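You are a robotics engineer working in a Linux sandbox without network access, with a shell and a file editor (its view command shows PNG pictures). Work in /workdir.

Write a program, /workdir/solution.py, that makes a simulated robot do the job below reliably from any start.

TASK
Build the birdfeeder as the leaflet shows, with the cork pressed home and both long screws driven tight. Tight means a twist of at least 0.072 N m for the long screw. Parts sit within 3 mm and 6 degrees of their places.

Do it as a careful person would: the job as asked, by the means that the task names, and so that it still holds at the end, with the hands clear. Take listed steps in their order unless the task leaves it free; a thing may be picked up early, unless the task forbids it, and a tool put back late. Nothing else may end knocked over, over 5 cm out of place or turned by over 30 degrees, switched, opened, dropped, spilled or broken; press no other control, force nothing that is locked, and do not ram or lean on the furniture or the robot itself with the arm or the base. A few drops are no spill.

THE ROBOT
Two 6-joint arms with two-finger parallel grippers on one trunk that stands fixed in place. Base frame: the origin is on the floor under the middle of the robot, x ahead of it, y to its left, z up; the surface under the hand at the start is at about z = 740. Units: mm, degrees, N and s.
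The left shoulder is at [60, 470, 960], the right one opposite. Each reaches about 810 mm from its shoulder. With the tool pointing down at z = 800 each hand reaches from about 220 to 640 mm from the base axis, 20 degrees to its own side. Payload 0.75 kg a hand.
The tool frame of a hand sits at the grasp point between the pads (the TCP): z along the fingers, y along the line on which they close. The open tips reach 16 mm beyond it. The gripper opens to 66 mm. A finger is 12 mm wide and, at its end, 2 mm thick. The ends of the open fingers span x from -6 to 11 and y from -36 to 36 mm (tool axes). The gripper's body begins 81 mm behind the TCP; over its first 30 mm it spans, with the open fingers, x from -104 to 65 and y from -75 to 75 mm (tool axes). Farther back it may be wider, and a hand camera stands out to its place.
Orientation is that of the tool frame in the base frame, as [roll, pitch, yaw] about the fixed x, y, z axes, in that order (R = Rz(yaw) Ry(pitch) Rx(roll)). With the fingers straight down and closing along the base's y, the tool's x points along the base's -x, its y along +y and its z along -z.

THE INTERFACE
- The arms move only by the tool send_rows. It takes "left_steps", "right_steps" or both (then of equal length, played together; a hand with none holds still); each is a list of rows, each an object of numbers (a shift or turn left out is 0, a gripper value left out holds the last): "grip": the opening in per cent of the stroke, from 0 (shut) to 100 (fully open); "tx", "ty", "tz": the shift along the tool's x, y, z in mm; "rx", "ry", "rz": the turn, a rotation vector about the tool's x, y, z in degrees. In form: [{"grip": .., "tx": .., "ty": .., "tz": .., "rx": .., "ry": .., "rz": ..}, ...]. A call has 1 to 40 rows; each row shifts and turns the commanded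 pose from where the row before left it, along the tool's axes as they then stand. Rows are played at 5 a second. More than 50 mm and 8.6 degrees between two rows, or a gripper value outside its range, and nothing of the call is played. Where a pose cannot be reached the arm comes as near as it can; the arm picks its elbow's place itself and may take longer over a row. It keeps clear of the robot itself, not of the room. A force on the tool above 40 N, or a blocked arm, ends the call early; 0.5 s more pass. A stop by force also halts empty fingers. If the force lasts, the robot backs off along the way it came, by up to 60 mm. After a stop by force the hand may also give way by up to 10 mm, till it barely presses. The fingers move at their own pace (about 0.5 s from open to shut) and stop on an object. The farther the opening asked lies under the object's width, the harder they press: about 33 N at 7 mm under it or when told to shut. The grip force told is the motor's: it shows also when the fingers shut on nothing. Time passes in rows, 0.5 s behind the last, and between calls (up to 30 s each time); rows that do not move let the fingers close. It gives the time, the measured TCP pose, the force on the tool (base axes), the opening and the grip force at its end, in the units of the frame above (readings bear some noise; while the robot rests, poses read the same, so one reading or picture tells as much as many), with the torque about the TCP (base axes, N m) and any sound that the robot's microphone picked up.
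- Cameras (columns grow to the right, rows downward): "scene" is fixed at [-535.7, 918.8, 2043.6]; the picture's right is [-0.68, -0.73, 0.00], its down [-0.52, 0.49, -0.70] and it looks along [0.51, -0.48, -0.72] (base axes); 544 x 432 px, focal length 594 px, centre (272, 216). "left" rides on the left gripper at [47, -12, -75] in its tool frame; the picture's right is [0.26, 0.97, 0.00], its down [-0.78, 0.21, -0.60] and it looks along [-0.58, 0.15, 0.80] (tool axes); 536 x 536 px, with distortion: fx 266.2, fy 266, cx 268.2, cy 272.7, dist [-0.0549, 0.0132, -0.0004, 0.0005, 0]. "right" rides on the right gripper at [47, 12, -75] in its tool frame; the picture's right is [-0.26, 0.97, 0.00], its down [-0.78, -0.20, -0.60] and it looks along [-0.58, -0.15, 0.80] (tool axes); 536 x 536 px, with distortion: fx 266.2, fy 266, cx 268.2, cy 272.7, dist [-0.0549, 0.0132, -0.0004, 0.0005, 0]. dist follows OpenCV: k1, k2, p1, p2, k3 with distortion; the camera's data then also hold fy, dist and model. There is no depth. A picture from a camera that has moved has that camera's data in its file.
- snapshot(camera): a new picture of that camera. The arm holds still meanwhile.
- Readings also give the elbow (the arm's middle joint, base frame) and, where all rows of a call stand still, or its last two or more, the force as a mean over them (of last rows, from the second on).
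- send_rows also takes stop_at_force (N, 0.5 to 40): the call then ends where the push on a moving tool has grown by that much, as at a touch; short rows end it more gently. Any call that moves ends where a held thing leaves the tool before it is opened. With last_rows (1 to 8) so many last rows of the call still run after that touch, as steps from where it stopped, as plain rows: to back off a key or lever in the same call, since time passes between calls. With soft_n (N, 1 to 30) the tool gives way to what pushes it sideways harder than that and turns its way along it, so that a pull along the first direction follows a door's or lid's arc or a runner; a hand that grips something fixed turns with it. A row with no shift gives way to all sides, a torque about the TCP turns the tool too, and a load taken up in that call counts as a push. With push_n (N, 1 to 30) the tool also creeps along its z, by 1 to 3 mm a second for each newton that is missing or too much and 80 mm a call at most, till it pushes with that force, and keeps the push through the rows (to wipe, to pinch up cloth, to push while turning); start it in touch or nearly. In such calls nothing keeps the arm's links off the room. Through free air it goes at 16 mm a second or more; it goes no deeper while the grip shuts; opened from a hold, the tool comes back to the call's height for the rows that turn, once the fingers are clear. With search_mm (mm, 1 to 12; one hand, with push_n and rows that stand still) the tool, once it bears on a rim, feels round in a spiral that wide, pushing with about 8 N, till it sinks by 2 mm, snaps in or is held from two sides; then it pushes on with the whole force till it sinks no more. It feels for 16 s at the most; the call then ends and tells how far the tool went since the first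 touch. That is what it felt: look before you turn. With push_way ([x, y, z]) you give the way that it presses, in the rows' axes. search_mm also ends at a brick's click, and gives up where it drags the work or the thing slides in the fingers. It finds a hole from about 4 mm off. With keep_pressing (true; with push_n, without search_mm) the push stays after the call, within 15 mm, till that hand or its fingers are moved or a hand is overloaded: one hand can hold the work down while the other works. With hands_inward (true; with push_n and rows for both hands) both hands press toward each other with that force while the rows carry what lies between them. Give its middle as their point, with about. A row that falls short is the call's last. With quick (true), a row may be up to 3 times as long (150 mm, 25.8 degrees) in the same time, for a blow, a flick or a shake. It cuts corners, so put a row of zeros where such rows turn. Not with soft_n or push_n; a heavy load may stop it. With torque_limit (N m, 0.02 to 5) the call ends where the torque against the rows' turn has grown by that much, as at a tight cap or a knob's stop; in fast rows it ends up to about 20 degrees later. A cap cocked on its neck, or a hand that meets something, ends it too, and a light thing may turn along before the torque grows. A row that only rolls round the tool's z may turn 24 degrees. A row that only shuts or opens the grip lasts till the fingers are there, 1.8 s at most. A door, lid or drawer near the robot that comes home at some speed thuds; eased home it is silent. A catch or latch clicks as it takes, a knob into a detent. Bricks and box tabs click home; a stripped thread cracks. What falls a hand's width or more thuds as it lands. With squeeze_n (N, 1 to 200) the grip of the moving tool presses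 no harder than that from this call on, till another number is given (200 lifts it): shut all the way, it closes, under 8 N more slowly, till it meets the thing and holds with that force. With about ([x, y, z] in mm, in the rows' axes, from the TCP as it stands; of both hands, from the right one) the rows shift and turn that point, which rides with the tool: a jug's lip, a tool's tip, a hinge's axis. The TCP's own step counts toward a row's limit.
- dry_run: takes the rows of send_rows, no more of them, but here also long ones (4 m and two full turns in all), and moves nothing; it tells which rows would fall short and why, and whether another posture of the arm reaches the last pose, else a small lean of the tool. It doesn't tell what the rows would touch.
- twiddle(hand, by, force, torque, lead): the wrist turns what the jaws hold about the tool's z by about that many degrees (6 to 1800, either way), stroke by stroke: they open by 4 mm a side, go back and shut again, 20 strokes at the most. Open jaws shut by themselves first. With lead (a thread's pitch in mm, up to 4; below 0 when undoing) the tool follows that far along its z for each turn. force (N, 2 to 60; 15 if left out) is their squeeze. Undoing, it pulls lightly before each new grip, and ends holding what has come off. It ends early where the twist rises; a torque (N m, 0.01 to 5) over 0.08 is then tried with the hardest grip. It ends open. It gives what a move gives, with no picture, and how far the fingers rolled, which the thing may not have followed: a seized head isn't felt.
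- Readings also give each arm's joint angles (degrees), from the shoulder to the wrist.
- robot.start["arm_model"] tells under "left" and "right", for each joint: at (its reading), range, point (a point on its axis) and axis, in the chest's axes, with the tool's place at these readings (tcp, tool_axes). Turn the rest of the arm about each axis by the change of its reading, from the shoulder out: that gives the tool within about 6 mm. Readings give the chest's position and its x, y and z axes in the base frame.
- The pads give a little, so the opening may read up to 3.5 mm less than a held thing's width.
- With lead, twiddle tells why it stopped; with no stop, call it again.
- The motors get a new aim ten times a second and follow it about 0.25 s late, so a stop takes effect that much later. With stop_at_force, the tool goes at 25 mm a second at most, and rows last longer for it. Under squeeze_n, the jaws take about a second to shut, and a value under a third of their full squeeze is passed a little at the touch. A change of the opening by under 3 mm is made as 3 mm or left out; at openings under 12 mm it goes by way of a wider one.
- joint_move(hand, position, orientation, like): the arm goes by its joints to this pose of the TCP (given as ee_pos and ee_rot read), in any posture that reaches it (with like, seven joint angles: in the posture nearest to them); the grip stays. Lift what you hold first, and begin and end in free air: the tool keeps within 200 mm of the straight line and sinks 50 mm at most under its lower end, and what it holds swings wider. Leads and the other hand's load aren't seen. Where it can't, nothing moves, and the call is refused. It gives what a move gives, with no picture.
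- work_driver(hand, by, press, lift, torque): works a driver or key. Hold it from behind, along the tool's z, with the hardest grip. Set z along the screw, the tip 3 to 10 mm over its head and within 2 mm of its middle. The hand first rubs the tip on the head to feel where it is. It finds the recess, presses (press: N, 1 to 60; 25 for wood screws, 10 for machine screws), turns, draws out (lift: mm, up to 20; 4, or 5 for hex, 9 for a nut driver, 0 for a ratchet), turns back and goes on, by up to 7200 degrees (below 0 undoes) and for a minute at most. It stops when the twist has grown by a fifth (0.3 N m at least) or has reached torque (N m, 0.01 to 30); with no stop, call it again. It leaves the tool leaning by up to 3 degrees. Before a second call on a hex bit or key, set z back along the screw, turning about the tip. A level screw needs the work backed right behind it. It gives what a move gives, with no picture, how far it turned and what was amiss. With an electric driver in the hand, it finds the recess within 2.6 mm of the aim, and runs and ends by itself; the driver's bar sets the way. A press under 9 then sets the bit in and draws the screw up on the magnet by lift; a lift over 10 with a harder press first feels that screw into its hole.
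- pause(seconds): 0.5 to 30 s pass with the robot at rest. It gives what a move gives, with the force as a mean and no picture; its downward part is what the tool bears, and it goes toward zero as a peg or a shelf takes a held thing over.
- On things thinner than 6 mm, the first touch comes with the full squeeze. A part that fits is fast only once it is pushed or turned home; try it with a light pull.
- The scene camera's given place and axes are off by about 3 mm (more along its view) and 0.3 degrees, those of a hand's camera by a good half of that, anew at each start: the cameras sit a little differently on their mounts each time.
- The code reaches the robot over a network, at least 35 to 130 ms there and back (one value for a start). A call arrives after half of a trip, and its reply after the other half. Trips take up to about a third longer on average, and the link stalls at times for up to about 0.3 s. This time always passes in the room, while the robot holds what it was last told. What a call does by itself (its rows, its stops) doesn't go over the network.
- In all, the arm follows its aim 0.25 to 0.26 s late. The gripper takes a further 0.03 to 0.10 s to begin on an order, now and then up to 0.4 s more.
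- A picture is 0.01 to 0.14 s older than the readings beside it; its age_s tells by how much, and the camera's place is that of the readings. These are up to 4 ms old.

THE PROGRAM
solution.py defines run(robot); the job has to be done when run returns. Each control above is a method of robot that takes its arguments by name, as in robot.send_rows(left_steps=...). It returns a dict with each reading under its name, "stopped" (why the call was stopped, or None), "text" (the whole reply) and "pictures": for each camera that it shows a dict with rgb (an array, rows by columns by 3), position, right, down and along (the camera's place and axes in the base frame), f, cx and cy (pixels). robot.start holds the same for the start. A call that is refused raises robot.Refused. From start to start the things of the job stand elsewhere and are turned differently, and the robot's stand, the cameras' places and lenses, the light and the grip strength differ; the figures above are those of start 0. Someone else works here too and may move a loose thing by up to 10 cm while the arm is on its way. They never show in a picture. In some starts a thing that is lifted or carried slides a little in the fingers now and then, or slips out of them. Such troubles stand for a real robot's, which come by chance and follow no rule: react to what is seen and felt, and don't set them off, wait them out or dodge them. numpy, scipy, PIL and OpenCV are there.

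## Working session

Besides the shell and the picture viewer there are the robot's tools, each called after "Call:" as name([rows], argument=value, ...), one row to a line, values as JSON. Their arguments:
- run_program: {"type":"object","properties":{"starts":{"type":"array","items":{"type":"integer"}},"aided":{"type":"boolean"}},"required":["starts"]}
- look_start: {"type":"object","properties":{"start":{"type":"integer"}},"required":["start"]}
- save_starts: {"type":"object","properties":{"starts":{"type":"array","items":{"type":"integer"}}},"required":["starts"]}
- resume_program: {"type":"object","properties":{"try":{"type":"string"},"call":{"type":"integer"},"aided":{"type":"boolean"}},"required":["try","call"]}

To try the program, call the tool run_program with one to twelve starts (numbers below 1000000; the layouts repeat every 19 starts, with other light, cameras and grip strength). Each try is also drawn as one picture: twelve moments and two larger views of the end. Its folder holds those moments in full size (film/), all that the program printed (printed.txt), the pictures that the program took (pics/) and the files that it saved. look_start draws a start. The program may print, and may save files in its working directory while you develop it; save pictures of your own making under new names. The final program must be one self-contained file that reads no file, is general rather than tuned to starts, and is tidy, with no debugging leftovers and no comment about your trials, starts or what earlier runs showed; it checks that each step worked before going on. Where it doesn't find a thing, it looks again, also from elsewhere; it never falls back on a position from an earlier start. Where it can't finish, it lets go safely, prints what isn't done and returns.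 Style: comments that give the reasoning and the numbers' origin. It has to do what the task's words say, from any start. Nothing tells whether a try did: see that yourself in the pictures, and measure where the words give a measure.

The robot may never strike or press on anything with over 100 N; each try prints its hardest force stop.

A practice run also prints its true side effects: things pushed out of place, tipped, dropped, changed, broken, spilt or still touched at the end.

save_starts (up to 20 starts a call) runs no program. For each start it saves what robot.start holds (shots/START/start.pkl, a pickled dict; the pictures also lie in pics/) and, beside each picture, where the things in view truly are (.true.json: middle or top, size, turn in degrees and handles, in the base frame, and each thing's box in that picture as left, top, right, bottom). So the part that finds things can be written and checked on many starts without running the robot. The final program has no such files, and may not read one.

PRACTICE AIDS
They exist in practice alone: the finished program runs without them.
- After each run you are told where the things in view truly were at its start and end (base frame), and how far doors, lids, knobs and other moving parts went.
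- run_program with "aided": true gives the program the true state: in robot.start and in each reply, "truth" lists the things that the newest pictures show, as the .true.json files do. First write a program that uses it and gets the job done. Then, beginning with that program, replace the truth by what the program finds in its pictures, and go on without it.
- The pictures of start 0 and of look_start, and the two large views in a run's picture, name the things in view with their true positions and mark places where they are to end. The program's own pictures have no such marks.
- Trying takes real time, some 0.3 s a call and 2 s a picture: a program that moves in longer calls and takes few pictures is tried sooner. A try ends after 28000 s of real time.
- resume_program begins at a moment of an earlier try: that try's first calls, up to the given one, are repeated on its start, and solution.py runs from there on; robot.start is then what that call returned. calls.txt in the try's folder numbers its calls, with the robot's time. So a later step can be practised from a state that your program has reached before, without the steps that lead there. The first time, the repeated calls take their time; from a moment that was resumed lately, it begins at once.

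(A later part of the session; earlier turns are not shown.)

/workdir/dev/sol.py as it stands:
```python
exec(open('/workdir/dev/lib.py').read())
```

View /workdir/tmp/a1.png

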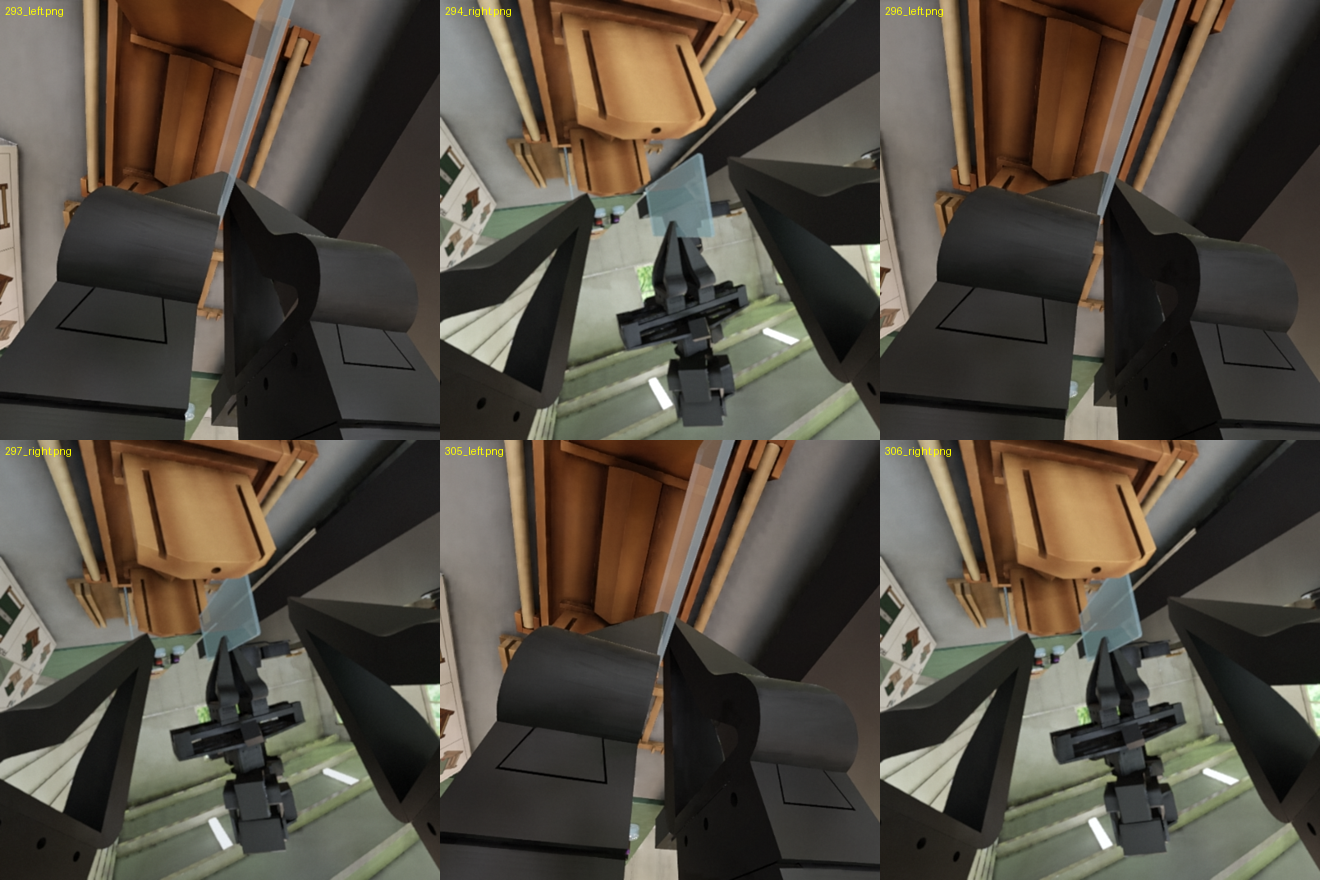

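View /workdir/tmp/a2.png

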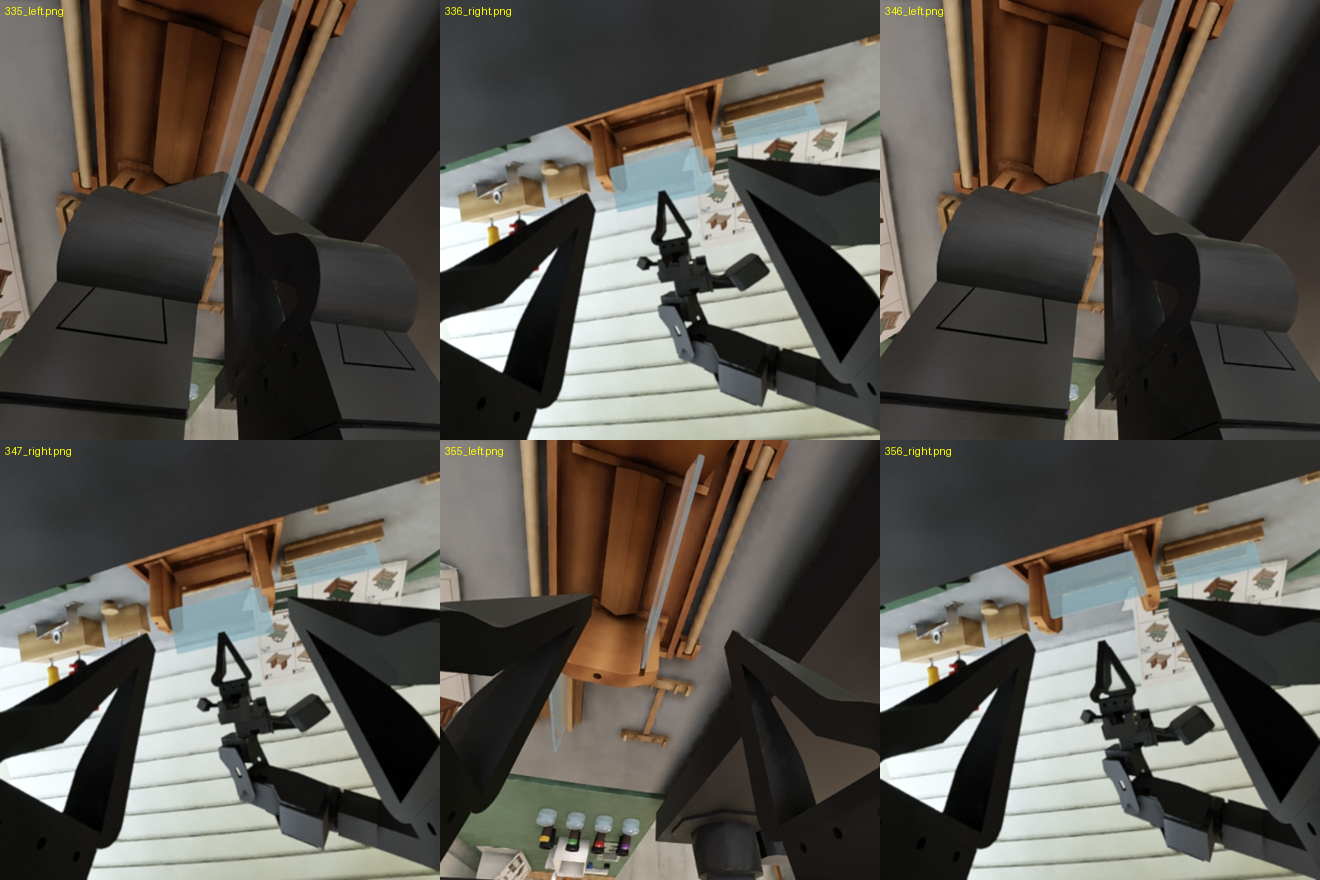

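```bash
cd /workdir; cat src/i_find.py src/j_survey.py
```

```text
# ----------------------------------------------------------------------------
# Finding things. Edges and colours of several views are laid on level planes over the table: at a
# thing's own height the views agree. Its pattern is then slid and turned over these planes.
# ----------------------------------------------------------------------------
CELL, STOREY = 3.0, 4.0   # mm between the cells, and between the planes


@functools.lru_cache(None)
def pattern(kind, rest):
    """In a resting pose: points of the level edges seen from above with their tangents, points inside the
    thing, and points around it."""
    shape, T, random = kind.shape, kind.rests[rest], np.random.default_rng(0)
    eye = apply(inv(T), (0, 0, 5000))
    rows = shape.edges(eye)
    rows = rows[~shape.hides(eye, rows[:, :3] + unit(eye) + 0.2 * (rows[:, 6:9] + rows[:, 9:12]))]
    points, tangents = apply(T, rows[:, :3]), rows[:, 3:6] @ T[:3, :3].T
    level = random.permutation(np.flatnonzero(np.abs(tangents[:, 2]) < 0.5))[:110]
    cloud = shape.middle + (shape.half + 12) * random.uniform(-1, 1, (40000, 3))
    placed = apply(T, cloud)
    placed[:, 2] = np.rint(placed[:, 2] / (2 * STOREY)) * 2 * STOREY
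    depth = np.where(placed[:, 2] > 0, shape.distance(apply(inv(T), placed)), np.inf)
    return points[level], tangents[level], placed[depth < -1.2][:30], placed[(depth > 7) & (depth < 12)][:30]


class Chart:
    """The evidence of some views for things whose middle lies between the corners low and high. What the
    known solids cover counts as unseen, so that nothing is found twice."""

    def __init__(self, views, low, high, known=(), reach=125.0, blur=2.0):
        self.views, self.blur, self.rim = views, blur, int(reach / CELL)
        self.low = np.array(low, float)
        self.size = 4 * ((np.array(high) - self.low) // (4 * CELL)).astype(int) + 4
        self.corner, self.extent = self.low - self.rim * CELL, self.size + 2 * self.rim
        self.cameras, self.free, self.memory, rows = [view.pose() for view in views], [], {}, []
        for view, T in zip(views, self.cameras):
            blocked = view.blocked.copy()
            for shape, at in known:
                for prism in shape.prisms:
                    points = apply(inv(T) @ at, prism.corners)
                    if points[:, 2].max() > 10:
                        view.cover(blocked, points)
            self.free.append(1 - blocked)
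            pixel, ray, onward, clear = view.edgels
            ray, onward = ray @ T[:3, :3].T, onward @ T[:3, :3].T
            use = (ray[:, 2] < -0.25) & (blocked[pixel] == 0)
            run = ray[use, :2] / -ray[use, 2:]
            step = onward[use, :2] / -onward[use, 2:] - run
            angle, length = 2 * np.arctan2(step[:, 1], step[:, 0]), np.linalg.norm(step, axis=1) * clear[use]
            rows.append(np.float32(np.c_[np.tile(T[:3, 3], (len(run), 1)), run, length * np.cos(angle), length * np.sin(angle)]))
        self.edgels = np.vstack(rows)

    @staticmethod
    def trust(drop, run):
        """The weight of a sight that runs so far sideways for each millimetre that it drops."""
        return (drop > 20) * np.minimum(330 / np.maximum(drop, 20), 1.2) ** 2 / (1 + (run ** 2).sum(1)) ** 1.5

    def lay_out(self, images, z):
        """The weighted sum of an image for each view over a plane. Every fourth cell is projected."""
        if ('sights', z) not in self.memory:
            coarse = -(-self.extent // 4)
            grid = self.corner + CELL * (4 * np.stack(np.indices(coarse), -1).reshape(-1, 2) + 1.5)
            self.memory['sights', z] = sights = []
            for view, T in zip(self.views, self.cameras):
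                drop, points = T[2, 3] - TABLE - z, apply(inv(T), np.c_[grid, np.full(len(grid), TABLE + z)])
                weight = self.trust(drop, (grid - T[:2, 3]) / max(drop, 20)) * (points[:, 2] > 10)
                sights.append([part.astype(np.float32).reshape(*coarse, -1) for part in (view.lens.project(points), weight)])
        total = 0
        for image, free, sight in zip(images, self.free, self.memory['sights', z]):
            pixels, weight = (cv2.resize(part, None, fx=4, fy=4) for part in sight)
            total = total + weight * cv2.remap(np.float32(image * free), pixels, None, cv2.INTER_LINEAR)
        return total[:self.extent[0], :self.extent[1]]

    def plane(self, name, z):
        """'seen': the sum of the views' weights. 'edges': two planes, for the cosine and the sine of twice
        an edge's heading, in which clutter cancels. Any other name: the share of that colour."""
        if (name, z) in self.memory:
            return self.memory[name, z]
        if name == 'seen':
            plane = self.lay_out([1] * len(self.views), z) + 0.12
        elif name == 'edges':
            eye, run, drop = self.edgels[:, :2], self.edgels[:, 3:5], self.edgels[:, 2] - TABLE - z
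            cell = np.rint((eye + run * drop[:, None] - self.corner) / CELL).astype(int)
            inside = ((cell >= 0) & (cell < self.extent)).all(1)
            weight = (self.trust(drop, run) * drop)[inside] * 2.5 * self.blur / CELL ** 2
            sums = [np.bincount(cell[inside] @ (self.extent[1], 1), weight * part, self.extent.prod())
                    for part in self.edgels[inside, 5:].T]
            plane = np.array([cv2.GaussianBlur(part.reshape(self.extent), (0, 0), self.blur / CELL) for part in sums])
            plane /= self.plane('seen', 2 * STOREY * round(z / (2 * STOREY)))
            plane = (plane / np.sqrt(0.3 + (plane ** 2).sum(0))).astype(np.float32)
        else:
            plane = self.lay_out([view.colours[name] for view in self.views], z) / 255 / self.plane('seen', z)
        self.memory[name, z] = plane
        return plane

    def scores(self, kind, rest, yaw):
        def add(total, plane, point, share):
            i, j = np.clip(np.rint(point[:2] / CELL).astype(int), -self.rim, self.rim) + self.rim
            cv2.scaleAdd(plane[i:i + self.size[0], j:j + self.size[1]], share, total, total)

        points, tangents, inside, around = (p @ turn(EZ, yaw).T for p in pattern(kind, rest))
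        edge, colour = np.zeros((2, *self.size), np.float32)
        for point, tangent in zip(points, tangents):
            angle = 2 * math.atan2(tangent[1], tangent[0])
            for plane, share in zip(self.plane('edges', STOREY * round(point[2] / STOREY)), (math.cos(angle), math.sin(angle))):
                add(edge, plane, point, share / len(points))
        for cloud, share in ((inside, 1), (around, -0.5)):
            for point in cloud:
                add(colour, self.plane(kind.colour, point[2]), point, share / len(cloud))
        return np.maximum(edge, 0) * np.maximum(colour, 0)

    def places(self, kind, count, yaws=(0, 180)):
        """The likeliest poses, best first, with their scores. The yaw goes in steps of 5 mm at the thing's ends."""
        yaws = np.arange(yaws[0], min(yaws[0] + kind.symmetry, yaws[1]), min(15, 300 / kind.shape.half[:2].max()))
        tries = list(itertools.product(range(len(kind.rests)), yaws))
        best, which = np.zeros(self.size, np.float32), np.zeros(self.size, int)
        for k, (rest, yaw) in enumerate(tries):
            score = self.scores(kind, rest, yaw)
            which[score > best] = k
            best = np.maximum(best, score)
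        peaks = np.argwhere((best == cv2.dilate(best, np.ones((9, 9)))) & (best > 0.005))
        found = []
        for peak in peaks[np.argsort(-best[tuple(peaks.T)])][:count]:
            rest, yaw = tries[which[tuple(peak)]]
            found.append((flat(*self.low + CELL * peak, TABLE, yaw) @ kind.rests[rest], best[tuple(peak)]))
        return found


# ----------------------------------------------------------------------------
# The survey: views from above, which calibrate the arms on the base and cover the table.
# ----------------------------------------------------------------------------
LOW, HIGH = (170, -500), (750, 590)   # the corners of the table's part that is within reach
CELLS = np.array([(x, y, TABLE + 15.0) for x in range(LOW[0] + 10, HIGH[0], 25) for y in range(LOW[1], HIGH[1], 25)])
# Large and plain things first: each hides its own edges from the search for the next.
STOCK = ((LEAFLET, 1), (ROOF, 1), (DRIVER, 1), (DRIVER_BLOCK, 1), (SCREW_BLOCK, 1), (PERCH_RACK, 1), (GABLE, 2), (WEDGE, 1),
         (PANE_RACK, 1), (PERCH, 2), (CORK, 1), (HANGER, 1))


def lying(kind, mm, degrees):
    """The deviations of a thing that rests on the table; a round one has no yaw to be unsure of."""
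    return spread((mm, mm, 0.2), (0.1, 0.1, degrees if kind.symmetry > 15 else 0.1))


class Survey:
    def __init__(self, bench):
        self.bench, self.views, self.base = bench, [], None
        self.misses = []   # the places at which a thing has been missed
        self.seen = np.zeros(len(CELLS))
        self.outlooks = {hand: self.draw_outlooks(hand) for hand in bench.hands}

    def draw_outlooks(self, hand):
        """Viewpoints drawn at random high over the hand's side: joints, how well each cell shows, camera."""
        space, random, found = Space(hand, UNSEEN), np.random.default_rng(1), []
        point = Viewpoint(hand, hand.q, OPENING)
        while len(found) < 400:
            x, y, z, yaw, pitch, roll = random.uniform((200, -20, 1010, -130, -25, -20), (560, 560, 1090, 130, 35, 20))
            point.q = hand.joints_for(pose((x, y * hand.side, z), facing(yaw, pitch, roll)), margin=12)
            if point.q is not None and point.q[4] > 25 and abs(point.q[3]) < 70 and space.room(point.q, OPENING) >= BERTH:
                found.append((point.q, self.quality(point), point.pose()))
        return found

    @staticmethod
    def quality(point):
        """For each cell: 1 where a millimetre of it covers 0.6 pixels or more."""
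        T = point.pose()
        sight = CELLS - T[:3, 3]
        density = point.lens.focal[0] ** 2 * -sight[:, 2] / np.linalg.norm(sight, axis=1) ** 3
        return np.minimum(density / 0.6 ** 2, 1) * point.shows(apply(inv(T), CELLS))

    def view_from(self, hand, merit):
        """Takes a picture from the outlook of most merit for the way there. None is used twice."""
        outlooks = self.outlooks[hand]
        outlooks.sort(key=lambda outlook: merit(*outlook) / (1 + np.abs(outlook[0] - hand.q).max() / 250))
        q = outlooks.pop()[0]
        self.bench.make_way(hand, [q])
        self.bench.travel(hand, q, OPENING)
        self.views.append(self.bench.snap(hand))
        self.seen += self.quality(self.views[-1])
        return self.views[-1]

    def calibrate(self, hand):
        """Four views of the base from unlike postures. Till then the camera may be 6 degrees off, so the
        base is searched for in each picture anew. A sharp camera gives it a support of 0.7."""
        point, postures, supports = Viewpoint(hand, hand.q, OPENING), [], []
        middle = np.linalg.norm(CELLS[:, :2] - (460, 20), axis=1) < 200

        def merit(q, cells, camera):
            if self.base is None:
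                return np.minimum(cells, np.maximum(1.2 - self.seen, 0.1))[middle].sum()
            points = apply(inv(camera) @ self.base.T, BASE.shape.wire[::20])
            unlike = min([80] + [np.linalg.norm((q - p) * (1, 1, 1, 1.5, 1.5, 0.5)) for p in postures])
            return point.shows(points).mean() ** 3 / np.linalg.norm(points.mean(0)) * unlike

        for _ in range(9):
            support = self.sight_base(self.view_from(hand, merit))
            if support:
                postures.append(hand.q)
                supports.append(support)
            if len(postures) == 4:
                hand.clarity = min(np.median(supports) / 0.7, 1.0)
                return
        raise Trouble(f'the {hand.name} camera did not find the base')

    def sight_base(self, view):
        """The support for the base in the view, or 0. Wrong fits stay under 0.4; a blurred right one has 0.45."""
        centre, span = (np.array([460, 20]), 200) if self.base is None else (self.base.T[:2, 3], 110)
        for T, _ in Chart([view], centre - span, centre + span, blur=4).places(BASE, 2):
            guess, doubt = inv(view.pose()) @ T, np.diag(spread(20, 5) ** 2)
            match = view.match(BASE.shape, guess, doubt, search=12)
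            if match and match.support > 0.42 and match.length > 500:
                if self.base is None:
                    self.base = self.bench.add(BASE, T, lying(BASE, 30, 10))
                elif np.linalg.norm((T - self.base.T)[:2, 3]) > 45:
                    self.base.put(None, T, lying(BASE, 30, 10))
                turned = abs(wrap(yaw_of(T) - yaw_of(self.base.T))) > 90
                return match.support * (self.bench.absorb([view], self.base, match.T @ flat(0, 0, 0, 180 * turned)) > 0)
        return 0

    def cover(self, hand, wanted, worth):
        """More views while one brings that many cells nearer to what is wanted of each."""
        def gain(q, cells, camera):
            return np.minimum(cells, np.maximum(wanted - self.seen, 0)).sum()

        while max(gain(*outlook) for outlook in self.outlooks[hand]) > worth:
            view = self.view_from(hand, gain)
            if self.base.parent is None and not self.base.lost:
                self.bench.absorb([view], self.base)

    def examine(self, kind, T, thing=None):
        """The support that the four best views give to a thing near that pose, and the pose that they fit."""
        sights = []
        for view in self.views:
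            expected, screens = inv(view.pose()) @ T, self.bench.screens(view, thing)[:-1]
            rows = view.visible(kind.shape, expected, screens, stride=4)
            if len(rows) > 3:
                sights.append((Edges(view.lens, rows, expected, 4 * kind.shape.step).share.sum(), view, expected, screens))
        shown, due, twist = 1e-6, 100.0, np.zeros(6)
        for _, view, expected, screens in sorted(sights, key=lambda sight: -sight[0])[:4]:
            match = view.match(kind.shape, expected, np.diag(spread((4, 4, 1.5), (0.4, 0.4, 3)) ** 2), screens)
            if match:
                shown, due = shown + match.length, due + match.length / max(match.support, 1e-3)
                twist += match.length * to_twist(inv(expected) @ match.T)
        return shown / due, T @ from_twist(twist / shown * (1, 1, 0, 0, 0, 1))

    def rested(self, kind, T):
        """Views from above hardly tell a perch's height, but its place does: along a slot of the rack it lies in that."""
        for rack in self.bench.of(PERCH_RACK) if kind is PERCH else []:
            x, y = apply(inv(rack.pose()), T[:3, 3])[:2]
            if abs(x) < 70 and abs(abs(y) - SLOT) < 12 and abs(wrap(yaw_of(T) - yaw_of(rack.pose()), 180)) < 8:
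                return rack.pose() @ flat(x, math.copysign(SLOT, y), 0) @ kind.rests[1]
        return flat(*T[:2, 3], TABLE, yaw_of(T)) @ kind.rests[0]

    def fits_in(self, kind, T):
        """No two things share a place, but for a driver's shaft and the hole in its block."""
        drivers = self.bench.of(DRIVER) if kind is DRIVER_BLOCK else []
        if drivers and np.abs(np.abs(apply(inv(T), drivers[0].pose()[:3, 3])[:2]) - (41.5, 0)).max() > 12:
            return False
        return all(gap(kind.shape, T, thing.shape, thing.pose(), 0) > -3.5
                   for thing in self.bench.things if not thing.missing() and thing not in drivers)

    def find(self, kind, count, low=LOW, high=HIGH, lead=1.0):
        """Up to that many poses of things of the kind that are not known yet, each with `lead` times the
        merit of the best rival."""
        known = [(thing.shape, thing.pose()) for thing in self.bench.things if not thing.missing()]
        if kind is LEAFLET:
            places = Chart(self.views, (600, -100), (900, 450), known, reach=220).places(kind, 12, (-125, -55))
        else:
            places = Chart(self.views, low, high, known).places(kind, 12)
        turns = (0, 180) if kind is GABLE else (0,)
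        # Any pale board's edge scores up to 0.18 as a perch.
        faint, rated = 0.21 if kind is PERCH else 0.04, []
        for T, score in places:
            # A clear favourite needs no rivals; the leaflet's long edge leaves it free to slide.
            sure = sum(support > 1.5 * kind.least for _, support, _ in rated) >= count
            if score < faint or sure and score < (0.8 if kind is LEAFLET else 0.9) * places[count - 1][1]:
                break
            support, T = max((self.examine(kind, self.rested(kind, T) @ flat(0, 0, 0, yaw)) for yaw in turns), key=lambda fit: fit[0])
            T = self.rested(kind, T)
            if support > kind.least * (0.75 if score > 0.4 else 1) and self.fits_in(kind, T):
                rated.append((score * support ** 2, support, T))
                note('find', kind.name, score, support, T[:3, 3], yaw_of(T))  # DEV
        found = []
        for merit, _, T in sorted(rated, key=lambda rating: -rating[0]):
            if all(gap(kind.shape, T, kind.shape, other, 0) >= 0 and np.linalg.norm((T - other)[:3, 3]) > 10 for _, other in found):
                found.append((merit, T))
        rival = found[count][0] if len(found) > count else 0
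        return [T for merit, T in found[:count] if merit >= lead * rival]

    def fill(self, holder):
        """Racks and blocks tell where their contents stand; the close look before a grasp confirms it."""
        add = self.bench.add
        if holder.kind is PANE_RACK:
            for s in SIGNS:
                add(PANE, pose((0, s * 30, 7.8)), spread((2, 0.5, 0.3), (1, 0.1, 0.3)), holder)
        elif holder.kind is SCREW_BLOCK:
            for s in SIGNS:
                add(SCREW, pose((s * 25, 0, 6)), spread(0.4, (0.25, 0.25, 0.1)), holder)
        elif holder.kind is DRIVER_BLOCK:
            driver, = self.bench.of(DRIVER)
            x = math.copysign(41.5, apply(inv(holder.T), driver.T[:3, 3])[0])
            driver.put(holder, pose((x, 0, 6)), spread(1, (0.7, 0.7, 3)))
            add(HAND_DRIVER, pose((-x, 0, 0)), spread(1, 1), holder)

    def list_stock(self, lead=1.0):
        """Adds what the views show of the things still missing; returns the names of the rest."""
        bench = self.bench
        for kind, count in STOCK:
            if len(bench.of(kind)) < count and (kind is not DRIVER_BLOCK or bench.of(DRIVER)):
                for T in self.find(kind, count - len(bench.of(kind)), lead=lead):
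                    self.fill(bench.add(kind, T, lying(kind, 3, 2)))
        return [kind.name for kind, count in STOCK if len(bench.of(kind)) < count]

    def take_stock(self):
        """Finds everything; while something is missing or in doubt the table is covered more densely."""
        bench = self.bench
        bench.park(bench.right)
        for wanted, lead in ((1.8, 1.8), (3.0, 1.4), (4.2, 1.0)):
            for hand in bench.hands:
                if wanted < 2:
                    self.calibrate(hand)
                self.cover(hand, wanted * (CELLS[:, 1] > (0 if hand is bench.left else -np.inf)), 25)
                bench.park(hand)
            missing = self.list_stock(lead)
            if not missing:
                bench.unseen, self.views = [], []
                return
        raise Trouble('not found: ' + ', '.join(missing))

    def spot(self, thing, false, low, high):
        """Whether the views show a lost thing where it was, unless that place is false, or else on the table within
        the bounds. A thing that left the fingers was last in the air, where chance gives it a support of 0.25."""
        last, thing.lost = thing.pose(), False
        support, T = self.examine(thing.kind, last, thing)
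        note('still', thing.kind.name, support)  # DEV
        if support > max(1.2 * thing.kind.least, 0.34 * (thing.parent is None)) and not false:
            thing.T = thing.T @ inv(last) @ T
            self.bench.belief.loosen(thing.block, lying(thing.kind, 2, 2))
            return True
        thing.lost = True
        for T in self.find(thing.kind, 1 + false, low, high):
            if not false or np.linalg.norm((T - last)[:2, 3]) > 25:
                thing.put(None, T, lying(thing.kind, 3, 2))
                thing.lost = False
                return True
        return False

    def find_again(self, thing):
        """Looks for a thing that did not show where it was thought to be: there and around first, then everywhere.
        Missed three times at one place on the table, it is taken for a false find."""
        last, bench = thing.pose()[:2, 3], self.bench
        self.misses.append(last)
        false = thing.parent is None and thing is not self.base and sum(np.linalg.norm(last - at) < 15 for at in self.misses) == 3
        self.views, self.seen = [], np.zeros(len(CELLS))
        for reach, wanted in ((170, 1.8), (300, 2.5), (1200, 3.0)):
            near = np.abs(CELLS[:, :2] - last).max(1) < reach
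            for hand in sorted(bench.hands, key=lambda hand: -hand.side * last[1]):
                if hand.held is None:
                    self.cover(hand, wanted * near, 0.08 * min(near.sum(), 300))
            if self.spot(thing, false, np.maximum(last - reach, LOW), np.minimum(last + reach, HIGH)):
                if np.linalg.norm(thing.pose()[:2, 3] - last) < 8:
                    # It was there all along, so in this light its edges show poorly from near by.
                    thing.least = min(thing.least, max(0.65 * thing.kind.least, 0.18))
                return
        raise Trouble(f'the {thing.kind.name} is lost')
```

```bash
cd /workdir; cat src/e_view.py src/h_bench.py
```

```text
# ----------------------------------------------------------------------------
# Pictures: a thing's pose is measured by laying its shape's edges on the picture's edges.
# ----------------------------------------------------------------------------
def given_pose(picture):
    axes = np.c_[picture['right'], picture['down'], picture['along']]
    return pose(picture['position'], Rotation.from_matrix(axes).as_matrix())


class Lens:
    def __init__(self, picture):
        self.size = np.asarray(picture['rgb']).shape[1::-1]
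        self.focal = np.array([picture['f'], picture.get('fy', picture['f'])], float)
        self.centre = np.array([picture['cx'], picture['cy']], float)
        self.dist = np.array(picture.get('dist', np.zeros(5)), float)

    def project(self, points):
        z = np.maximum(points[:, 2], 1.0)
        x, y = np.clip(points[:, 0] / z, -2, 2), np.clip(points[:, 1] / z, -2, 2)
        k1, k2, p1, p2, k3 = self.dist
        r2 = x * x + y * y
        gain = 1 + r2 * (k1 + r2 * (k2 + r2 * k3))
        return np.stack([x * gain + 2 * p1 * x * y + p2 * (r2 + 2 * x * x),
                         y * gain + 2 * p2 * x * y + p1 * (r2 + 2 * y * y)], 1) * self.focal + self.centre

    def rays(self, pixels):
        matrix = np.array([[self.focal[0], 0, self.centre[0]], [0, self.focal[1], self.centre[1]], [0, 0, 1]])
        return np.c_[cv2.undistortPoints(np.asarray(pixels, float)[:, None], matrix, self.dist)[:, 0], np.ones(len(pixels))]


class Edges:
    """Samples of a shape's edges as a camera sees them from the pose T."""

    def __init__(self, lens, rows, T, step):
        self.rows = rows
        points = apply(T, rows[:, :3])
        self.pixel = lens.project(points)
        flow = np.stack([lens.project(points + 0.01 * T[:3, k]) - self.pixel for k in range(3)], 1) * 100
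        along = np.einsum('nk,nkp->np', rows[:, 3:6], flow)
        self.normal = unit(along) @ np.array([[0., 1], [-1, 0]])
        across = np.einsum('nkp,np->nk', flow, self.normal)
        # Pixels across the edge for each unit of a twist in the shape's axes.
        self.J = np.c_[across, np.cross(rows[:, :3], across)]
        # Samples closer than 4 pixels share their noise.
        self.share = np.minimum(np.linalg.norm(along, axis=1) * step / 4, 1.5)
        self.zoom = np.linalg.norm(across, axis=1)

    def weights(self, trust):
        """A sample scatters by 0.6 pixels; a whole line is off by 0.15 pixels and 0.08 mm besides, and a
        round thing's outline, which its shading blurs, by twice that."""
        weight = trust * self.share / 0.6 ** 2
        line = np.unique(self.rows[:, 12], return_inverse=True)[1]
        bias = np.hypot(0.15, 0.08 * self.zoom) * (1 + (self.rows[:, 12] < 0))
        return weight / (1 + np.bincount(line, weight)[line] * bias ** 2)


class Viewpoint:
    """A hand's camera at the joint angles q, with the picture's area that its own fingers cover."""

    def __init__(self, arm, q, width):
        self.arm, self.lens, self.q = arm, arm.lens, q
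        self.blocked = np.ones(self.lens.size[::-1], np.uint8)
        self.blocked[4:-4, 4:-4] = 0
        for points in arm.fingers(width):
            # Grown by 1.2 mm for the camera's uncertain place on the hand.
            grown = np.vstack([points + s * 1.2 * axis for s in SIGNS for axis in (EX, EY, EZ)])
            self.cover(self.blocked, apply(inv(arm.camera_on_hand()), grown))

    def cover(self, mask, points):
        """Marks the outline of a convex body, given by points in the camera's frame, with a rim of 2 pixels."""
        outline = cv2.convexHull((points[:, :2] / np.maximum(points[:, 2:], 3)).astype(np.float32))[:, 0]
        outline = np.linspace(outline, np.roll(outline, -1, 0), 5, endpoint=False, axis=1).reshape(-1, 2)
        outline = np.rint(self.lens.project(np.c_[outline, np.ones(len(outline))] * 10)).astype(np.int32)
        cv2.fillPoly(mask, [outline], 1)
        cv2.polylines(mask, [outline], True, 1, 5)

    def pose(self):
        return self.arm.pose(self.q) @ self.arm.camera_on_hand()

    def locate(self):
        T, J = self.arm.locate(self.q)
        T = T @ self.arm.camera_on_hand()
        J[:, self.arm.block.start + 18:self.arm.block.start + 24] += adjoint(T)
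        return T, J

    def shows(self, points):
        """Which points, in the camera's frame, fall on the free part of the picture."""
        u, v = np.clip(np.rint(self.lens.project(points)).astype(int), 0, np.array(self.lens.size) - 1).T
        return (points[:, 2] > 10) & (self.blocked[v, u] == 0)

    def visible(self, shape, T, screens=(), stride=1):
        """The edge samples in sight; screens are other shapes with their poses in the camera's frame."""
        eye = inv(T)[:3, 3]
        rows = shape.edges(eye)[::stride]
        rows = rows[self.shows(apply(T, rows[:, :3]))]
        lifted = rows[:, :3] + 0.4 * unit(eye - rows[:, :3]) + 0.2 * (rows[:, 6:9] + rows[:, 9:12])
        for other, To, margin in [(shape, T, -0.15)] + [(other, To, 0.3) for other, To in screens]:
            if len(rows):
                back = inv(To)
                keep = ~other.hides(back[:3, 3], apply(back @ T, lifted), margin)
                rows, lifted = rows[keep], lifted[keep]
        return rows


class Match:
    """A fitted pose in the camera's frame. weight and pull: the normal equations of the edges alone.
    support: the share of the expected edges that the picture shows there. length: those, in pixels."""

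    def __init__(self, T, weight, pull, support, length):
        self.T, self.weight, self.pull, self.support, self.length = T, weight, pull, support, length


class View(Viewpoint):
    def __init__(self, arm, picture, q, width):
        super().__init__(arm, q, width)
        self.image = cv2.GaussianBlur(np.asarray(picture['rgb'], np.float32), (0, 0), 0.6)
        # Most of a picture is plain, so its median slope is the camera's grain.
        slope = np.linalg.norm(self.image[::4, 2::4] - self.image[::4, :-2:4][:, :self.image[:, 2::4].shape[1]], axis=2) / 2
        self.grain = float(np.median(slope[self.blocked[::4, 2::4] == 0]))

    def colours(self):
        """How well each pixel fits each colour class, from 0 to 255. The log ratios of red to green and of
        green to blue do not depend on the light; the grey of table and wall gives the camera's cast."""
        log = np.log(self.image + 6)
        u, v = log[..., 0] - log[..., 1], log[..., 1] - log[..., 2]
        grey = (np.abs(u - 0.04) < 0.15) & (np.abs(v - 0.09) < 0.15) & (self.image[..., 1] > 50) & (self.blocked == 0)
        u, v = (u - np.median(u[grey]), v - np.median(v[grey])) if grey.sum() > 2000 else (u - 0.04, v - 0.09)

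        def ramp(value, none, full):
            return np.clip((value - none) / (full - none), 0, 1)

        fits = {'wood': ramp(u, 0.22, 0.34) * ramp(v - u, -0.3, -0.1) * ramp(v - u, 0.35, 0.22),
                'pale': ramp(v, 0.08, 0.2) * ramp(u, 0, 0.08) * ramp(u, 0.4, 0.3) * ramp(v - u, 0.4, 0.25),
                'green': ramp(u, -0.06, -0.16) * ramp(v, 0, 0.1), 'red': ramp(u - v, 0.3, 0.6),
                'grey': ramp(np.hypot(u, v), 0.26, 0.12)}
        return {name: np.uint8(255 * fit) for name, fit in fits.items()}

    def edgels(self):
        """The picture's edge pixels: the row and column of each, its ray, that of the next along its edge, and its clearness."""
        gx, gy = (cv2.Sobel(self.image, cv2.CV_32F, dx, 1 - dx, scale=1 / 8) for dx in (1, 0))
        xx, xy, yy = (gx * gx).sum(2), (gx * gy).sum(2), (gy * gy).sum(2)
        slope, across = np.sqrt(xx + yy), np.arctan2(2 * xy, xx - yy) / 2
        v, u = np.nonzero((slope > 1.5 + 1.5 * self.grain) & (self.blocked == 0))
        cos, sin, here = np.cos(across[v, u]), np.sin(across[v, u]), slope[v, u]
        du, dv = np.rint(cos).astype(int), np.rint(sin).astype(int)
        crest = (here > slope[v - dv, u - du]) & (here >= slope[v + dv, u + du])
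        strength = here[crest] - 1 - 1.2 * self.grain
        return ((v[crest], u[crest]), self.lens.rays(np.c_[u, v][crest]), self.lens.rays(np.c_[u - sin, v + cos][crest]),
                strength / (strength + 6))

    def slopes(self, edges, reach):
        """The colour's slope across each sample, from -reach to reach pixels in half pixels."""
        steps = np.arange(-reach - 0.5, reach + 0.6, 0.5)
        along = edges.normal @ np.array([[0., 1], [-1, 0]])
        profile = 0
        for side in (-1.2, 0, 1.2):
            at = ((edges.pixel + side * along)[:, None] + steps[:, None] * edges.normal[:, None]).astype(np.float32)
            profile = profile + cv2.remap(self.image, at, None, cv2.INTER_CUBIC, borderMode=cv2.BORDER_REPLICATE) / 3
        return np.linalg.norm(profile[:, 2:] - profile[:, :-2], axis=2)

    def peaks(self, edges, reach):
        """The places of the slope's peaks across each sample, and how clearly each is an edge (0 to 1)."""
        slope = self.slopes(edges, reach + 0.5)
        before, here, after = slope[:, :-2], slope[:, 1:-1], slope[:, 2:]
        strength = np.where((here > before) & (here >= after), np.maximum(here - 1 - 1.2 * self.grain, 0), 0)
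        offset = 0.25 * (before - after) / np.minimum(before - 2 * here + after, -1e-6)
        return np.arange(-reach, reach + 0.1, 0.5) + np.clip(offset, -0.25, 0.25), strength / (strength + 6)

    def nearest(self, edges, tolerance):
        offset, clear = self.peaks(edges, int(2 * tolerance + 1))
        trust = clear / (1 + (offset / tolerance) ** 2) ** 2
        best = np.arange(len(trust)), trust.argmax(1)
        return offset[best], trust[best]

    def refine(self, shape, T, rows, expected, prior, tolerances):
        """Gauss-Newton steps; the prior holds what the edges leave free."""
        for tolerance in tolerances:
            edges = Edges(self.lens, rows, T, shape.step)
            offset, trust = self.nearest(edges, tolerance)
            weight = edges.weights(trust) * min(1, 0.8 / tolerance) ** 2
            H, pull = edges.J.T @ (weight[:, None] * edges.J), edges.J.T @ (weight * offset)
            step = np.linalg.solve(H + prior, pull - prior @ to_twist(inv(expected) @ T))
            T = T @ from_twist(step)
        shown = trust @ edges.share
        return Match(T, H, pull - H @ step, shown / max(edges.share.sum(), 1e-6) / self.arm.clarity, 4 * shown)

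    def match(self, shape, expected, doubt, screens=(), guess=None, search=8.0):
        """The best fit near the expected pose, whose covariance is doubt. Parallel edges make many wrong
        fits, so poses are drawn at random around the best so far, up to some `search` pixels, till that
        brings nothing better: once where the doubt spans two pixels, four times where it spans eight."""
        T = expected if guess is None else guess
        prior = np.linalg.inv(doubt + np.diag(spread(0.05, 0.02) ** 2))
        random = np.random.default_rng(0)
        best, idle, patience = -np.inf, 0, 1
        while idle < patience:
            rows = self.visible(shape, T, screens)
            if len(rows) < 8:
                return None
            few = rows[::1 + len(rows) // 250]
            edges = Edges(self.lens, few, T, shape.step * len(rows) / len(few))
            moves = edges.J.T @ edges.J / len(few)
            scatter = np.linalg.inv(prior / 4 + moves / search ** 2)
            wide = math.sqrt(np.trace(moves @ scatter))
            starts = [T] + (self.draw(edges, T, scatter, moves, wide, random) if wide > 1.5 else [])
            fits = [self.refine(shape, start, few, expected, prior, (2, 1.3, 0.8)) for start in starts]
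            errors = [to_twist(inv(expected) @ fit.T) for fit in fits]
            # One standard deviation against the prior counts as much as a pixel and a half of edge.
            merit = [fit.length * len(rows) / len(few) - 1.5 * e @ prior @ e for fit, e in zip(fits, errors)]
            idle = 0 if max(merit) > best + 0.03 * abs(max(merit)) + 1 else idle + 1
            best, T, patience = max(best, *merit), fits[int(np.argmax(merit))].T, min(int(wide / 4), 4)
        rows = self.visible(shape, T, screens)
        return self.refine(shape, T, rows, expected, prior, (1, 0.7, 0.7)) if len(rows) >= 8 else None

    def draw(self, edges, T, scatter, moves, wide, random):
        """Up to four distinct poses that lay the samples on edges, each draw narrower than the one before."""
        reach = int(2 * wide + 3)
        clear = self.peaks(edges, reach)[1].astype(np.float32)
        twists = random.standard_normal((2000, 6)) @ np.linalg.cholesky(scatter).T * random.uniform(0.2, 1, (2000, 1))
        for blur, count in ((max(wide / 8, 1), 16), (max(wide / 16, 0.8), 10), (0.7, 4)):
            table = cv2.GaussianBlur(cv2.dilate(clear, np.ones((1, 1 + 2 * int(2 * blur)))), (0, 1), 2 * blur)
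            place = np.clip(np.rint(2 * (twists @ edges.J.T + reach)).astype(int), 0, table.shape[1] - 1)
            twists, best = twists[np.argsort(-(table[np.arange(len(table)), place] @ edges.share))], []
            while len(best) < count and len(twists):
                best.append(twists[0])
                twists = twists[(((twists - best[-1]) @ moves) * (twists - best[-1])).sum(1) > (1.5 * blur) ** 2]
            narrow = np.linalg.cholesky(np.linalg.inv(np.linalg.inv(scatter) + moves / blur ** 2))
            twists = np.repeat(best, 100, 0) + random.standard_normal((100 * len(best), 6)) @ narrow.T * 0.7
        return [T @ from_twist(twist) for twist in best]


# ----------------------------------------------------------------------------
# The bench: both hands and all things found so far.
# ----------------------------------------------------------------------------
# Till the table has been searched, everything up to the height of a standing driver counts as taken,
# and so does the far side, where the leaflet leans.
UNSEEN = [(Shape([box(150, 900, -700, 700, TABLE, TABLE + 230, False)], step=50), np.eye(4)),
          (Shape([box(650, 900, -700, 700, TABLE, TABLE + 270, False)], step=50), np.eye(4))]
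FEWEST = 20.0   # pixels of edge; fewer tell nothing


class Bench:
    def __init__(self, robot):
        self.robot, self.belief, self.things, self.unseen = robot, Belief(), [], UNSEEN
        self.left, self.right = self.hands = Hand(self, 'left'), Hand(self, 'right')

    def call(self, control, **arguments):
        try:
            reply = getattr(self.robot, control)(**arguments)
        except self.robot.Refused as refusal:
            raise Trouble(f'{control} was refused: {refusal}') from None
        if reply.get('heard'): note('heard', reply['heard'])  # DEV
        for hand in self.hands:
            if hand.name + '_ee_pos' in reply:
                hand.moved_to(hand.solve(hand.reading(reply)))
                hand.width, hand.squeeze = reply[hand.name + '_grip_width'], reply[hand.name + '_gripper_force']
        return reply

    def other(self, hand):
        return self.right if hand is self.left else self.left

    def of(self, kind):
        return [thing for thing in self.things if thing.kind is kind]

    def solids(self, without=()):
        """The things that are in no hand, but for those named and what rests in them."""
        return self.unseen + [(thing.shape, thing.pose()) for thing in self.things
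                              if not thing.missing() and not {*thing.carriers()} & {*without, *self.hands}]

    def space(self, hand, without=(), postures=None):
        """The other arm counts where it stands, unless other postures, or none, are given."""
        other = self.other(hand)
        return Space(hand, self.solids(without), other, [other.q] if postures is None else postures)

    def make_way(self, hand, postures):
        """Parks the other arm if it is near any of the postures."""
        other = self.other(hand)
        space = Space(hand, [], other, [other.q], furniture=False)
        if any(space.room(q, OPENING, hand.load(), 30) < 30 for q in postures if q is not None):
            self.park(other)

    def travel(self, hand, goal, width=None, may_park=True):
        """Takes the hand to the joint angles; the other arm makes way if it has to. Out of a narrow place
        it goes slowly, and then needs less of a berth."""
        if goal is None:
            raise Trouble(f'the {hand.name} arm cannot reach')
        widest, speed = max(hand.width, width or 0), FAST if hand.held is None else 0.75 * FAST
        for berth in (BERTH, BERTH, 12, 7, 3):
            path = self.space(hand).route(hand.q, goal, widest, hand.load(), berth=berth)
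            if path is not None:
                note('berth', berth) if berth < BERTH else 0  # DEV
                return hand.follow(path, speed * (berth / BERTH) ** 0.7, width)
            if may_park:
                self.park(self.other(hand))
        raise Trouble(f'no free way for the {hand.name} arm')

    def visit(self, hand, postures):
        """Takes the empty hand to the first of the postures that has a free way; tells whether one had."""
        for q in postures:
            if q is hand.q:
                return True
            path = self.space(hand).route(hand.q, q, OPENING, tries=10)
            if path is not None:
                hand.follow(path, FAST, OPENING)
                return True
        return False

    def park(self, hand):
        """Takes the hand to its own side, high up."""
        goal = hand.joints_for(pose((290, 470 * hand.side, 1070), facing(0)))
        if np.abs(goal - hand.q).max() > 5:
            self.travel(hand, goal, may_park=False)

    def snap(self, hand):
        picture = self.call('snapshot', camera=hand.name)['pictures'][hand.name]
        hand.moved_to(hand.solve(given_pose(picture) @ inv(hand.mount)))
        return View(hand, picture, hand.q, hand.width)

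    def add(self, kind, T, deviations, parent=None):
        self.things.append(Thing(self.belief, kind, T, deviations, parent))
        return self.things[-1]

    def screens(self, point, thing=None):
        """What may hide the thing from a viewpoint: the other things and the other gripper, in the camera's frame."""
        other, back = self.other(point.arm), inv(point.pose())
        solids = [(t.shape, t.pose()) for t in self.things if t is not thing and not t.missing()] + [(other.gripper(), other.pose())]
        return [(shape, back @ T) for shape, T in solids]

    def match(self, view, thing, guess=None):
        """The thing's fit in the view; None if it does not show there."""
        expected, doubt = self.belief.relative(view, thing)[0], self.belief.doubt(view, thing)
        match = view.match(thing.shape, expected, doubt, self.screens(view, thing), guess, 8 if guess is None else 12)
        return match if match and match.support >= thing.least and match.length >= FEWEST else None

    def absorb(self, views, thing, guess=None):
        """Learns from each view in turn; tells how many pixels of edge then fit in all."""
        matches = []
        for view in views:
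            matches.append(self.match(view, thing, guess))
            if matches[-1]:
                self.belief.learn(view, thing, matches[-1].T, matches[-1].weight, matches[-1].pull)
        matches[:-1] = [match and self.match(view, thing) for view, match in zip(views, matches[:-1])]
        return sum(match.length for match in matches if match)

    def shift(self, views, thing, moves):
        """For what the usual search misses: tries the moves, given in the thing's frame. Edges that show count for
        a move, those that are due against it. Tells whether one was clearly better, and then has the thing there."""
        start = thing.T

        def merit(move):
            thing.T, total = start @ move, 0.0
            for view in views:
                T = inv(view.pose()) @ thing.pose()
                rows = view.visible(thing.shape, T, self.screens(view, thing), stride=2)
                if len(rows):
                    edges = Edges(view.lens, rows, T, 2 * thing.shape.step)
                    total += 4 * (view.nearest(edges, 1.5)[1] - 0.7 * thing.kind.least * view.arm.clarity) @ edges.share
            return total

        here, (best, k) = merit(np.eye(4)), max((merit(move), k) for k, move in enumerate(moves))
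        note('  slide', thing.kind.name, int(here), int(best), tw(moves[k]))  # DEV
        moved = best > here + 0.05 * abs(here) + 5
        thing.T = start @ moves[k] if moved else start
        self.belief.loosen(thing.block, moved * np.r_[3 * np.abs(unit(moves[k][:3, 3])), 0, 0, 0])
        return moved

    def slide(self, views, thing):
        """Long edges go on fitting where a thing has been slid along them, by up to the 10 cm that someone may
        move it. A pane is only ever misjudged by a little: in its rack, where it is seen edge on."""
        steps = range(-12, 13) if thing.kind is PANE else range(-102, 103, 4)
        axes = [EX] if thing.kind in (PERCH, PANE) else [EX, EY]
        return self.shift(views, thing, [pose(by * axis) for axis in axes for by in steps if abs(by) > 2])

    def measure(self, views, thing, upset=None):
        """Learns from the views; tells whether they show the thing. upset: the covariance of a disturbance
        that it may have had, which is believed only if it brings clearly more edges to fit."""
        before = self.belief.state()
        was = [self.belief.relative(view, thing)[0] for view in views]  # DEV
        length = self.absorb(views, thing)
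        # The larger a thing, the more of its edges may fit somewhere by chance.
        chance = 2 * math.sqrt(thing.shape.half[:2].prod()) / 3
        needed = max(1.12 * length + 15 if thing.seat is None else 1.2 * length + 15 + chance, FEWEST + chance)
        best = self.belief.state()
        steady = length  # DEV
        for first in range(0 if upset is None else len(views)):
            self.belief.restore(before)
            self.belief.loosen(thing.block, upset)
            moved = self.absorb(views[first:] + views[:first], thing)
            if moved > needed:
                length, needed, best = moved, moved, self.belief.state()
        self.belief.restore(best)
        note('  see', ''.join(view.arm.name[0] for view in views), thing.kind.name, 'MOVED %d >' % steady if steady != length else '', int(length), tw(inv(was[0]) @ self.belief.relative(views[0], thing)[0]))  # DEV
        for k, view in enumerate(views): record(len(views) - 1 - k, thing.kind.name, was[k], self.belief.relative(view, thing)[0])  # DEV
        return length > 0
```

```bash
cd /workdir; cat dev/harness.py dev/ov.py; ls dev; ls runs | wc -l; ls runs/059* runs/061* | head -40; cat tmp/stub.py; du -sh runs
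```

```text
"dev only: runs the job with logging and checkpoints; tmp/resume.txt names a checkpoint to go on from"
import sys, os, pickle, time, traceback, json
sys.path.insert(0,'/workdir/dev')
import sol, wrap as W
import numpy as np
def consts():
    C={}
    for n,v in vars(sol).items():
        if isinstance(v,sol.Kind): C[n]=v; C[n+'.shape']=v.shape
    return C
class Pk(pickle.Pickler):
    def __init__(s,f,robot): super().__init__(f); s.ids={id(v):n for n,v in consts().items()}; s.ids[id(robot)]='robot'
    def persistent_id(s,o): return s.ids.get(id(o))
class Un(pickle.Unpickler):
    def __init__(s,f,robot): super().__init__(f); s.C=dict(consts(),robot=robot)
    def persistent_load(s,n): return s.C[n]
def save(job,what):
    r=job.bench.robot; sol.note('=====',what); views=job.survey.views; job.survey.views=[]
    shapes=[h.shapes for h in job.bench.hands]
    for h in job.bench.hands: h.shapes={}
    with open(f'ck{r.n}.pk','wb') as f: Pk(f,r).dump(job)
    for h,s in zip(job.bench.hands,shapes): h.shapes=s
    job.survey.views=views
    stop=cfg().get('stop'); ctypes.CDLL('libc.so.6').malloc_trim(0)
    if open('notes.txt').read().count('TROUBLE')>=cfg().get('troubles',99): raise Stop
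    if stop and stop in what: raise Stop
class Stop(BaseException): pass
def cfg():
    try: return json.load(open('/workdir/tmp/cfg.json'))
    except Exception: return {}
def restore(path,robot):
    with open(path,'rb') as f: job=Un(f,robot).load()
    for h in job.bench.hands: h.__dict__.setdefault('played',0); h.__dict__.setdefault('clarity',1.0); h.__dict__.setdefault('shyness',4.5)
    job.survey.__dict__.setdefault('misses',[])
    for t in job.bench.things: t.__dict__.setdefault('least',min(t.kind.least,0.32))
    return job
import fcntl, ctypes
_find=sol.Survey.find
def find(s,*a,**k):
    with open('/workdir/tmp/lock%d'%(os.getpid()%2),'w') as f:
        try: return _find(s,*a,**k)
        finally: ctypes.CDLL('libc.so.6').malloc_trim(0)
sol.Survey.find=find
def run(robot,main=None):
    robot=W.Log(robot); sol.CLOCK[0]=robot; sol.NOTEF[0]=open('notes.txt','w'); sol.CHECK[0]=save; sol.FITF[0]=open('fits.pk','wb'); t0=time.time(); c0=time.process_time()
    ck=cfg().get('resume')
    if ck and robot.start['t']>0:
        def when(c):
            n=c.split('ck')[-1][:-3]
            return next(float(l.split()[1]) for l in open('/workdir/runs/'+c.split('/')[0]+'/notes.txt') if l.split()[0]==n)
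        ck=min(ck,key=lambda c:abs(when(c)-robot.start['t'])) if isinstance(ck,list) else ck; print('resumed',ck)
        job=restore('/workdir/runs/'+ck,robot); robot.n=int(ck.split('ck')[-1][:-3])
        if 'stage' in cfg(): job.stage=cfg()['stage']
        exec(cfg().get('patch',''),vars(sol),{'job':job})
    else: job=sol.Job(robot)
    try: (main or (lambda j: j.run() if hasattr(j,'run') else j.build()))(job)
    except Stop: print('stopped by cfg')
    except Exception: print(traceback.format_exc()[-900:])
    print('calls',robot.n,'sim %.0f real %.0f cpu %.0f'%(robot.last['t'],time.time()-t0,time.process_time()-c0),'MB',__import__('resource').getrusage(0).ru_maxrss//1024)
"python dev/ov.py RUN n1,n2 [zoom] [names] -> tmp/a.png: fitted edges over the pictures, cropped to the last thing fitted"
exec(open('/workdir/dev/sv.py').read())
run=glob.glob('/workdir/runs/'+sys.argv[1]+'*')[0]; L=load(run); F=[]
with open(run+'/fits.pk','rb') as f:
    while True:
        try: F.append(pickle.load(f))
        except EOFError: break
first=int(open(run+'/notes.txt').readline().split()[0]) if L[0][2]['t']>0 else 0
K={k.name:k for k in globals().values() if isinstance(k,Kind)}
size=int(sys.argv[3]) if len(sys.argv)>3 else 700
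both=len(sys.argv)>4
from fake import Fake
b=Bench(Fake(globals(),0)); ims=[]
for n in map(int,sys.argv[2].split(',')):
    (nm,p),=unpack(L[n-first][2])['pictures'].items(); h=getattr(b,nm); h.lens=Lens(p)
    v=View(h,p,h.q,66); v.blocked[:]=0
    fits=[(K[k].shape,T if T is not None else E) for m,k,E,T in F if m==n]
    px=v.lens.project(apply(fits[-1][1],fits[-1][0].corners)) if fits else np.array([[0,0],[536,536.]])
    c=(px.min(0)+px.max(0))/2; r=min(max(np.ptp(px,axis=0).max()/2+25,60),268); c=np.clip(c,r,536-r); sc=size/(2*r)
    M=np.array([[-sc,0,size/2+sc*c[0]],[0,-sc,size/2+sc*c[1]]])
    raw=cv2.warpAffine(np.asarray(p['rgb'])[:,:,::-1],M,(size,size),flags=cv2.INTER_CUBIC)
    g=np.percentile(raw,97); raw=(np.clip(raw/max(g,60),0,1)**.7*255).astype(np.uint8); im=raw.copy()
    for i,(sh,T) in enumerate(fits):
        rows=v.visible(sh,T,[f for j,f in enumerate(fits) if j!=i])
        for u,w in v.lens.project(apply(T,rows[:,:3]))@M[:,:2].T+M[:,2]:
            cv2.circle(im,(int(round(u)),int(round(w))),1,[(0,255,255),(255,255,0),(0,255,0),(255,0,255)][(len(fits)-1-i)%4],-1)
    cv2.putText(im,f'{n} {nm}',(3,16),0,.6,(0,255,255)); ims+=[raw,im] if both else [im]
sheet(ims,min(len(ims),max(1,1500//size)),'/workdir/tmp/a.png')
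__pycache__
build.py
c1.py
c2.py
c38.py
c39.py
cal.py
ck.py
dr.sh
eba.py
ed.py
endv.py
ev.py
f1.py
f2.py
f3.py
f4.py
f5.py
fake.py
fd.py
fing.py
g1.py
harness.py
k0.py
k1.py
k2.py
k3.py
k4.py
k5.py
kin0.py
lag2.py
lag3.py
lag4.py
lagfit.py
lagv.py
lib.py
m0.py
m1.py
m2.py
models.py
ov.py
pba.py
peck.py
pics.py
plantest.py
plot.py
prof.py
pt.sh
rect.py
replay.py
rp.py
rs.py
sol.py
sv.py
sz.py
t1.py
t2.py
t3.py
t4.py
t5.py
t6.py
t7.py
t8.py
tip.py
top.py
tr.py
view0.py
wrap.py
x_drive.py
xlib.py
214
runs/059_start176:
calls.txt
ck111.pk
ck142.pk
ck169.pk
ck198.pk
ck226.pk
ck257.pk
ck286.pk
ck313.pk
ck328.pk
ck369.pk
ck424.pk
ck45.pk
ck467.pk
ck483.pk
ck512.pk
ck545.pk
ck559.pk
ck69.pk
ck84.pk
film
film.png
fits.pk
log.pk
notes.txt
pics
printed.txt
solution.py

runs/059_start177:
calls.txt
ck108.pk
ck135.pk
ck159.pk
ck191.pk
ck221.pk
ck251.pk
ck282.pk
ck308.pk
import sys
sys.path.insert(0,'/workdir/dev')
from harness import run
39G	runs
```

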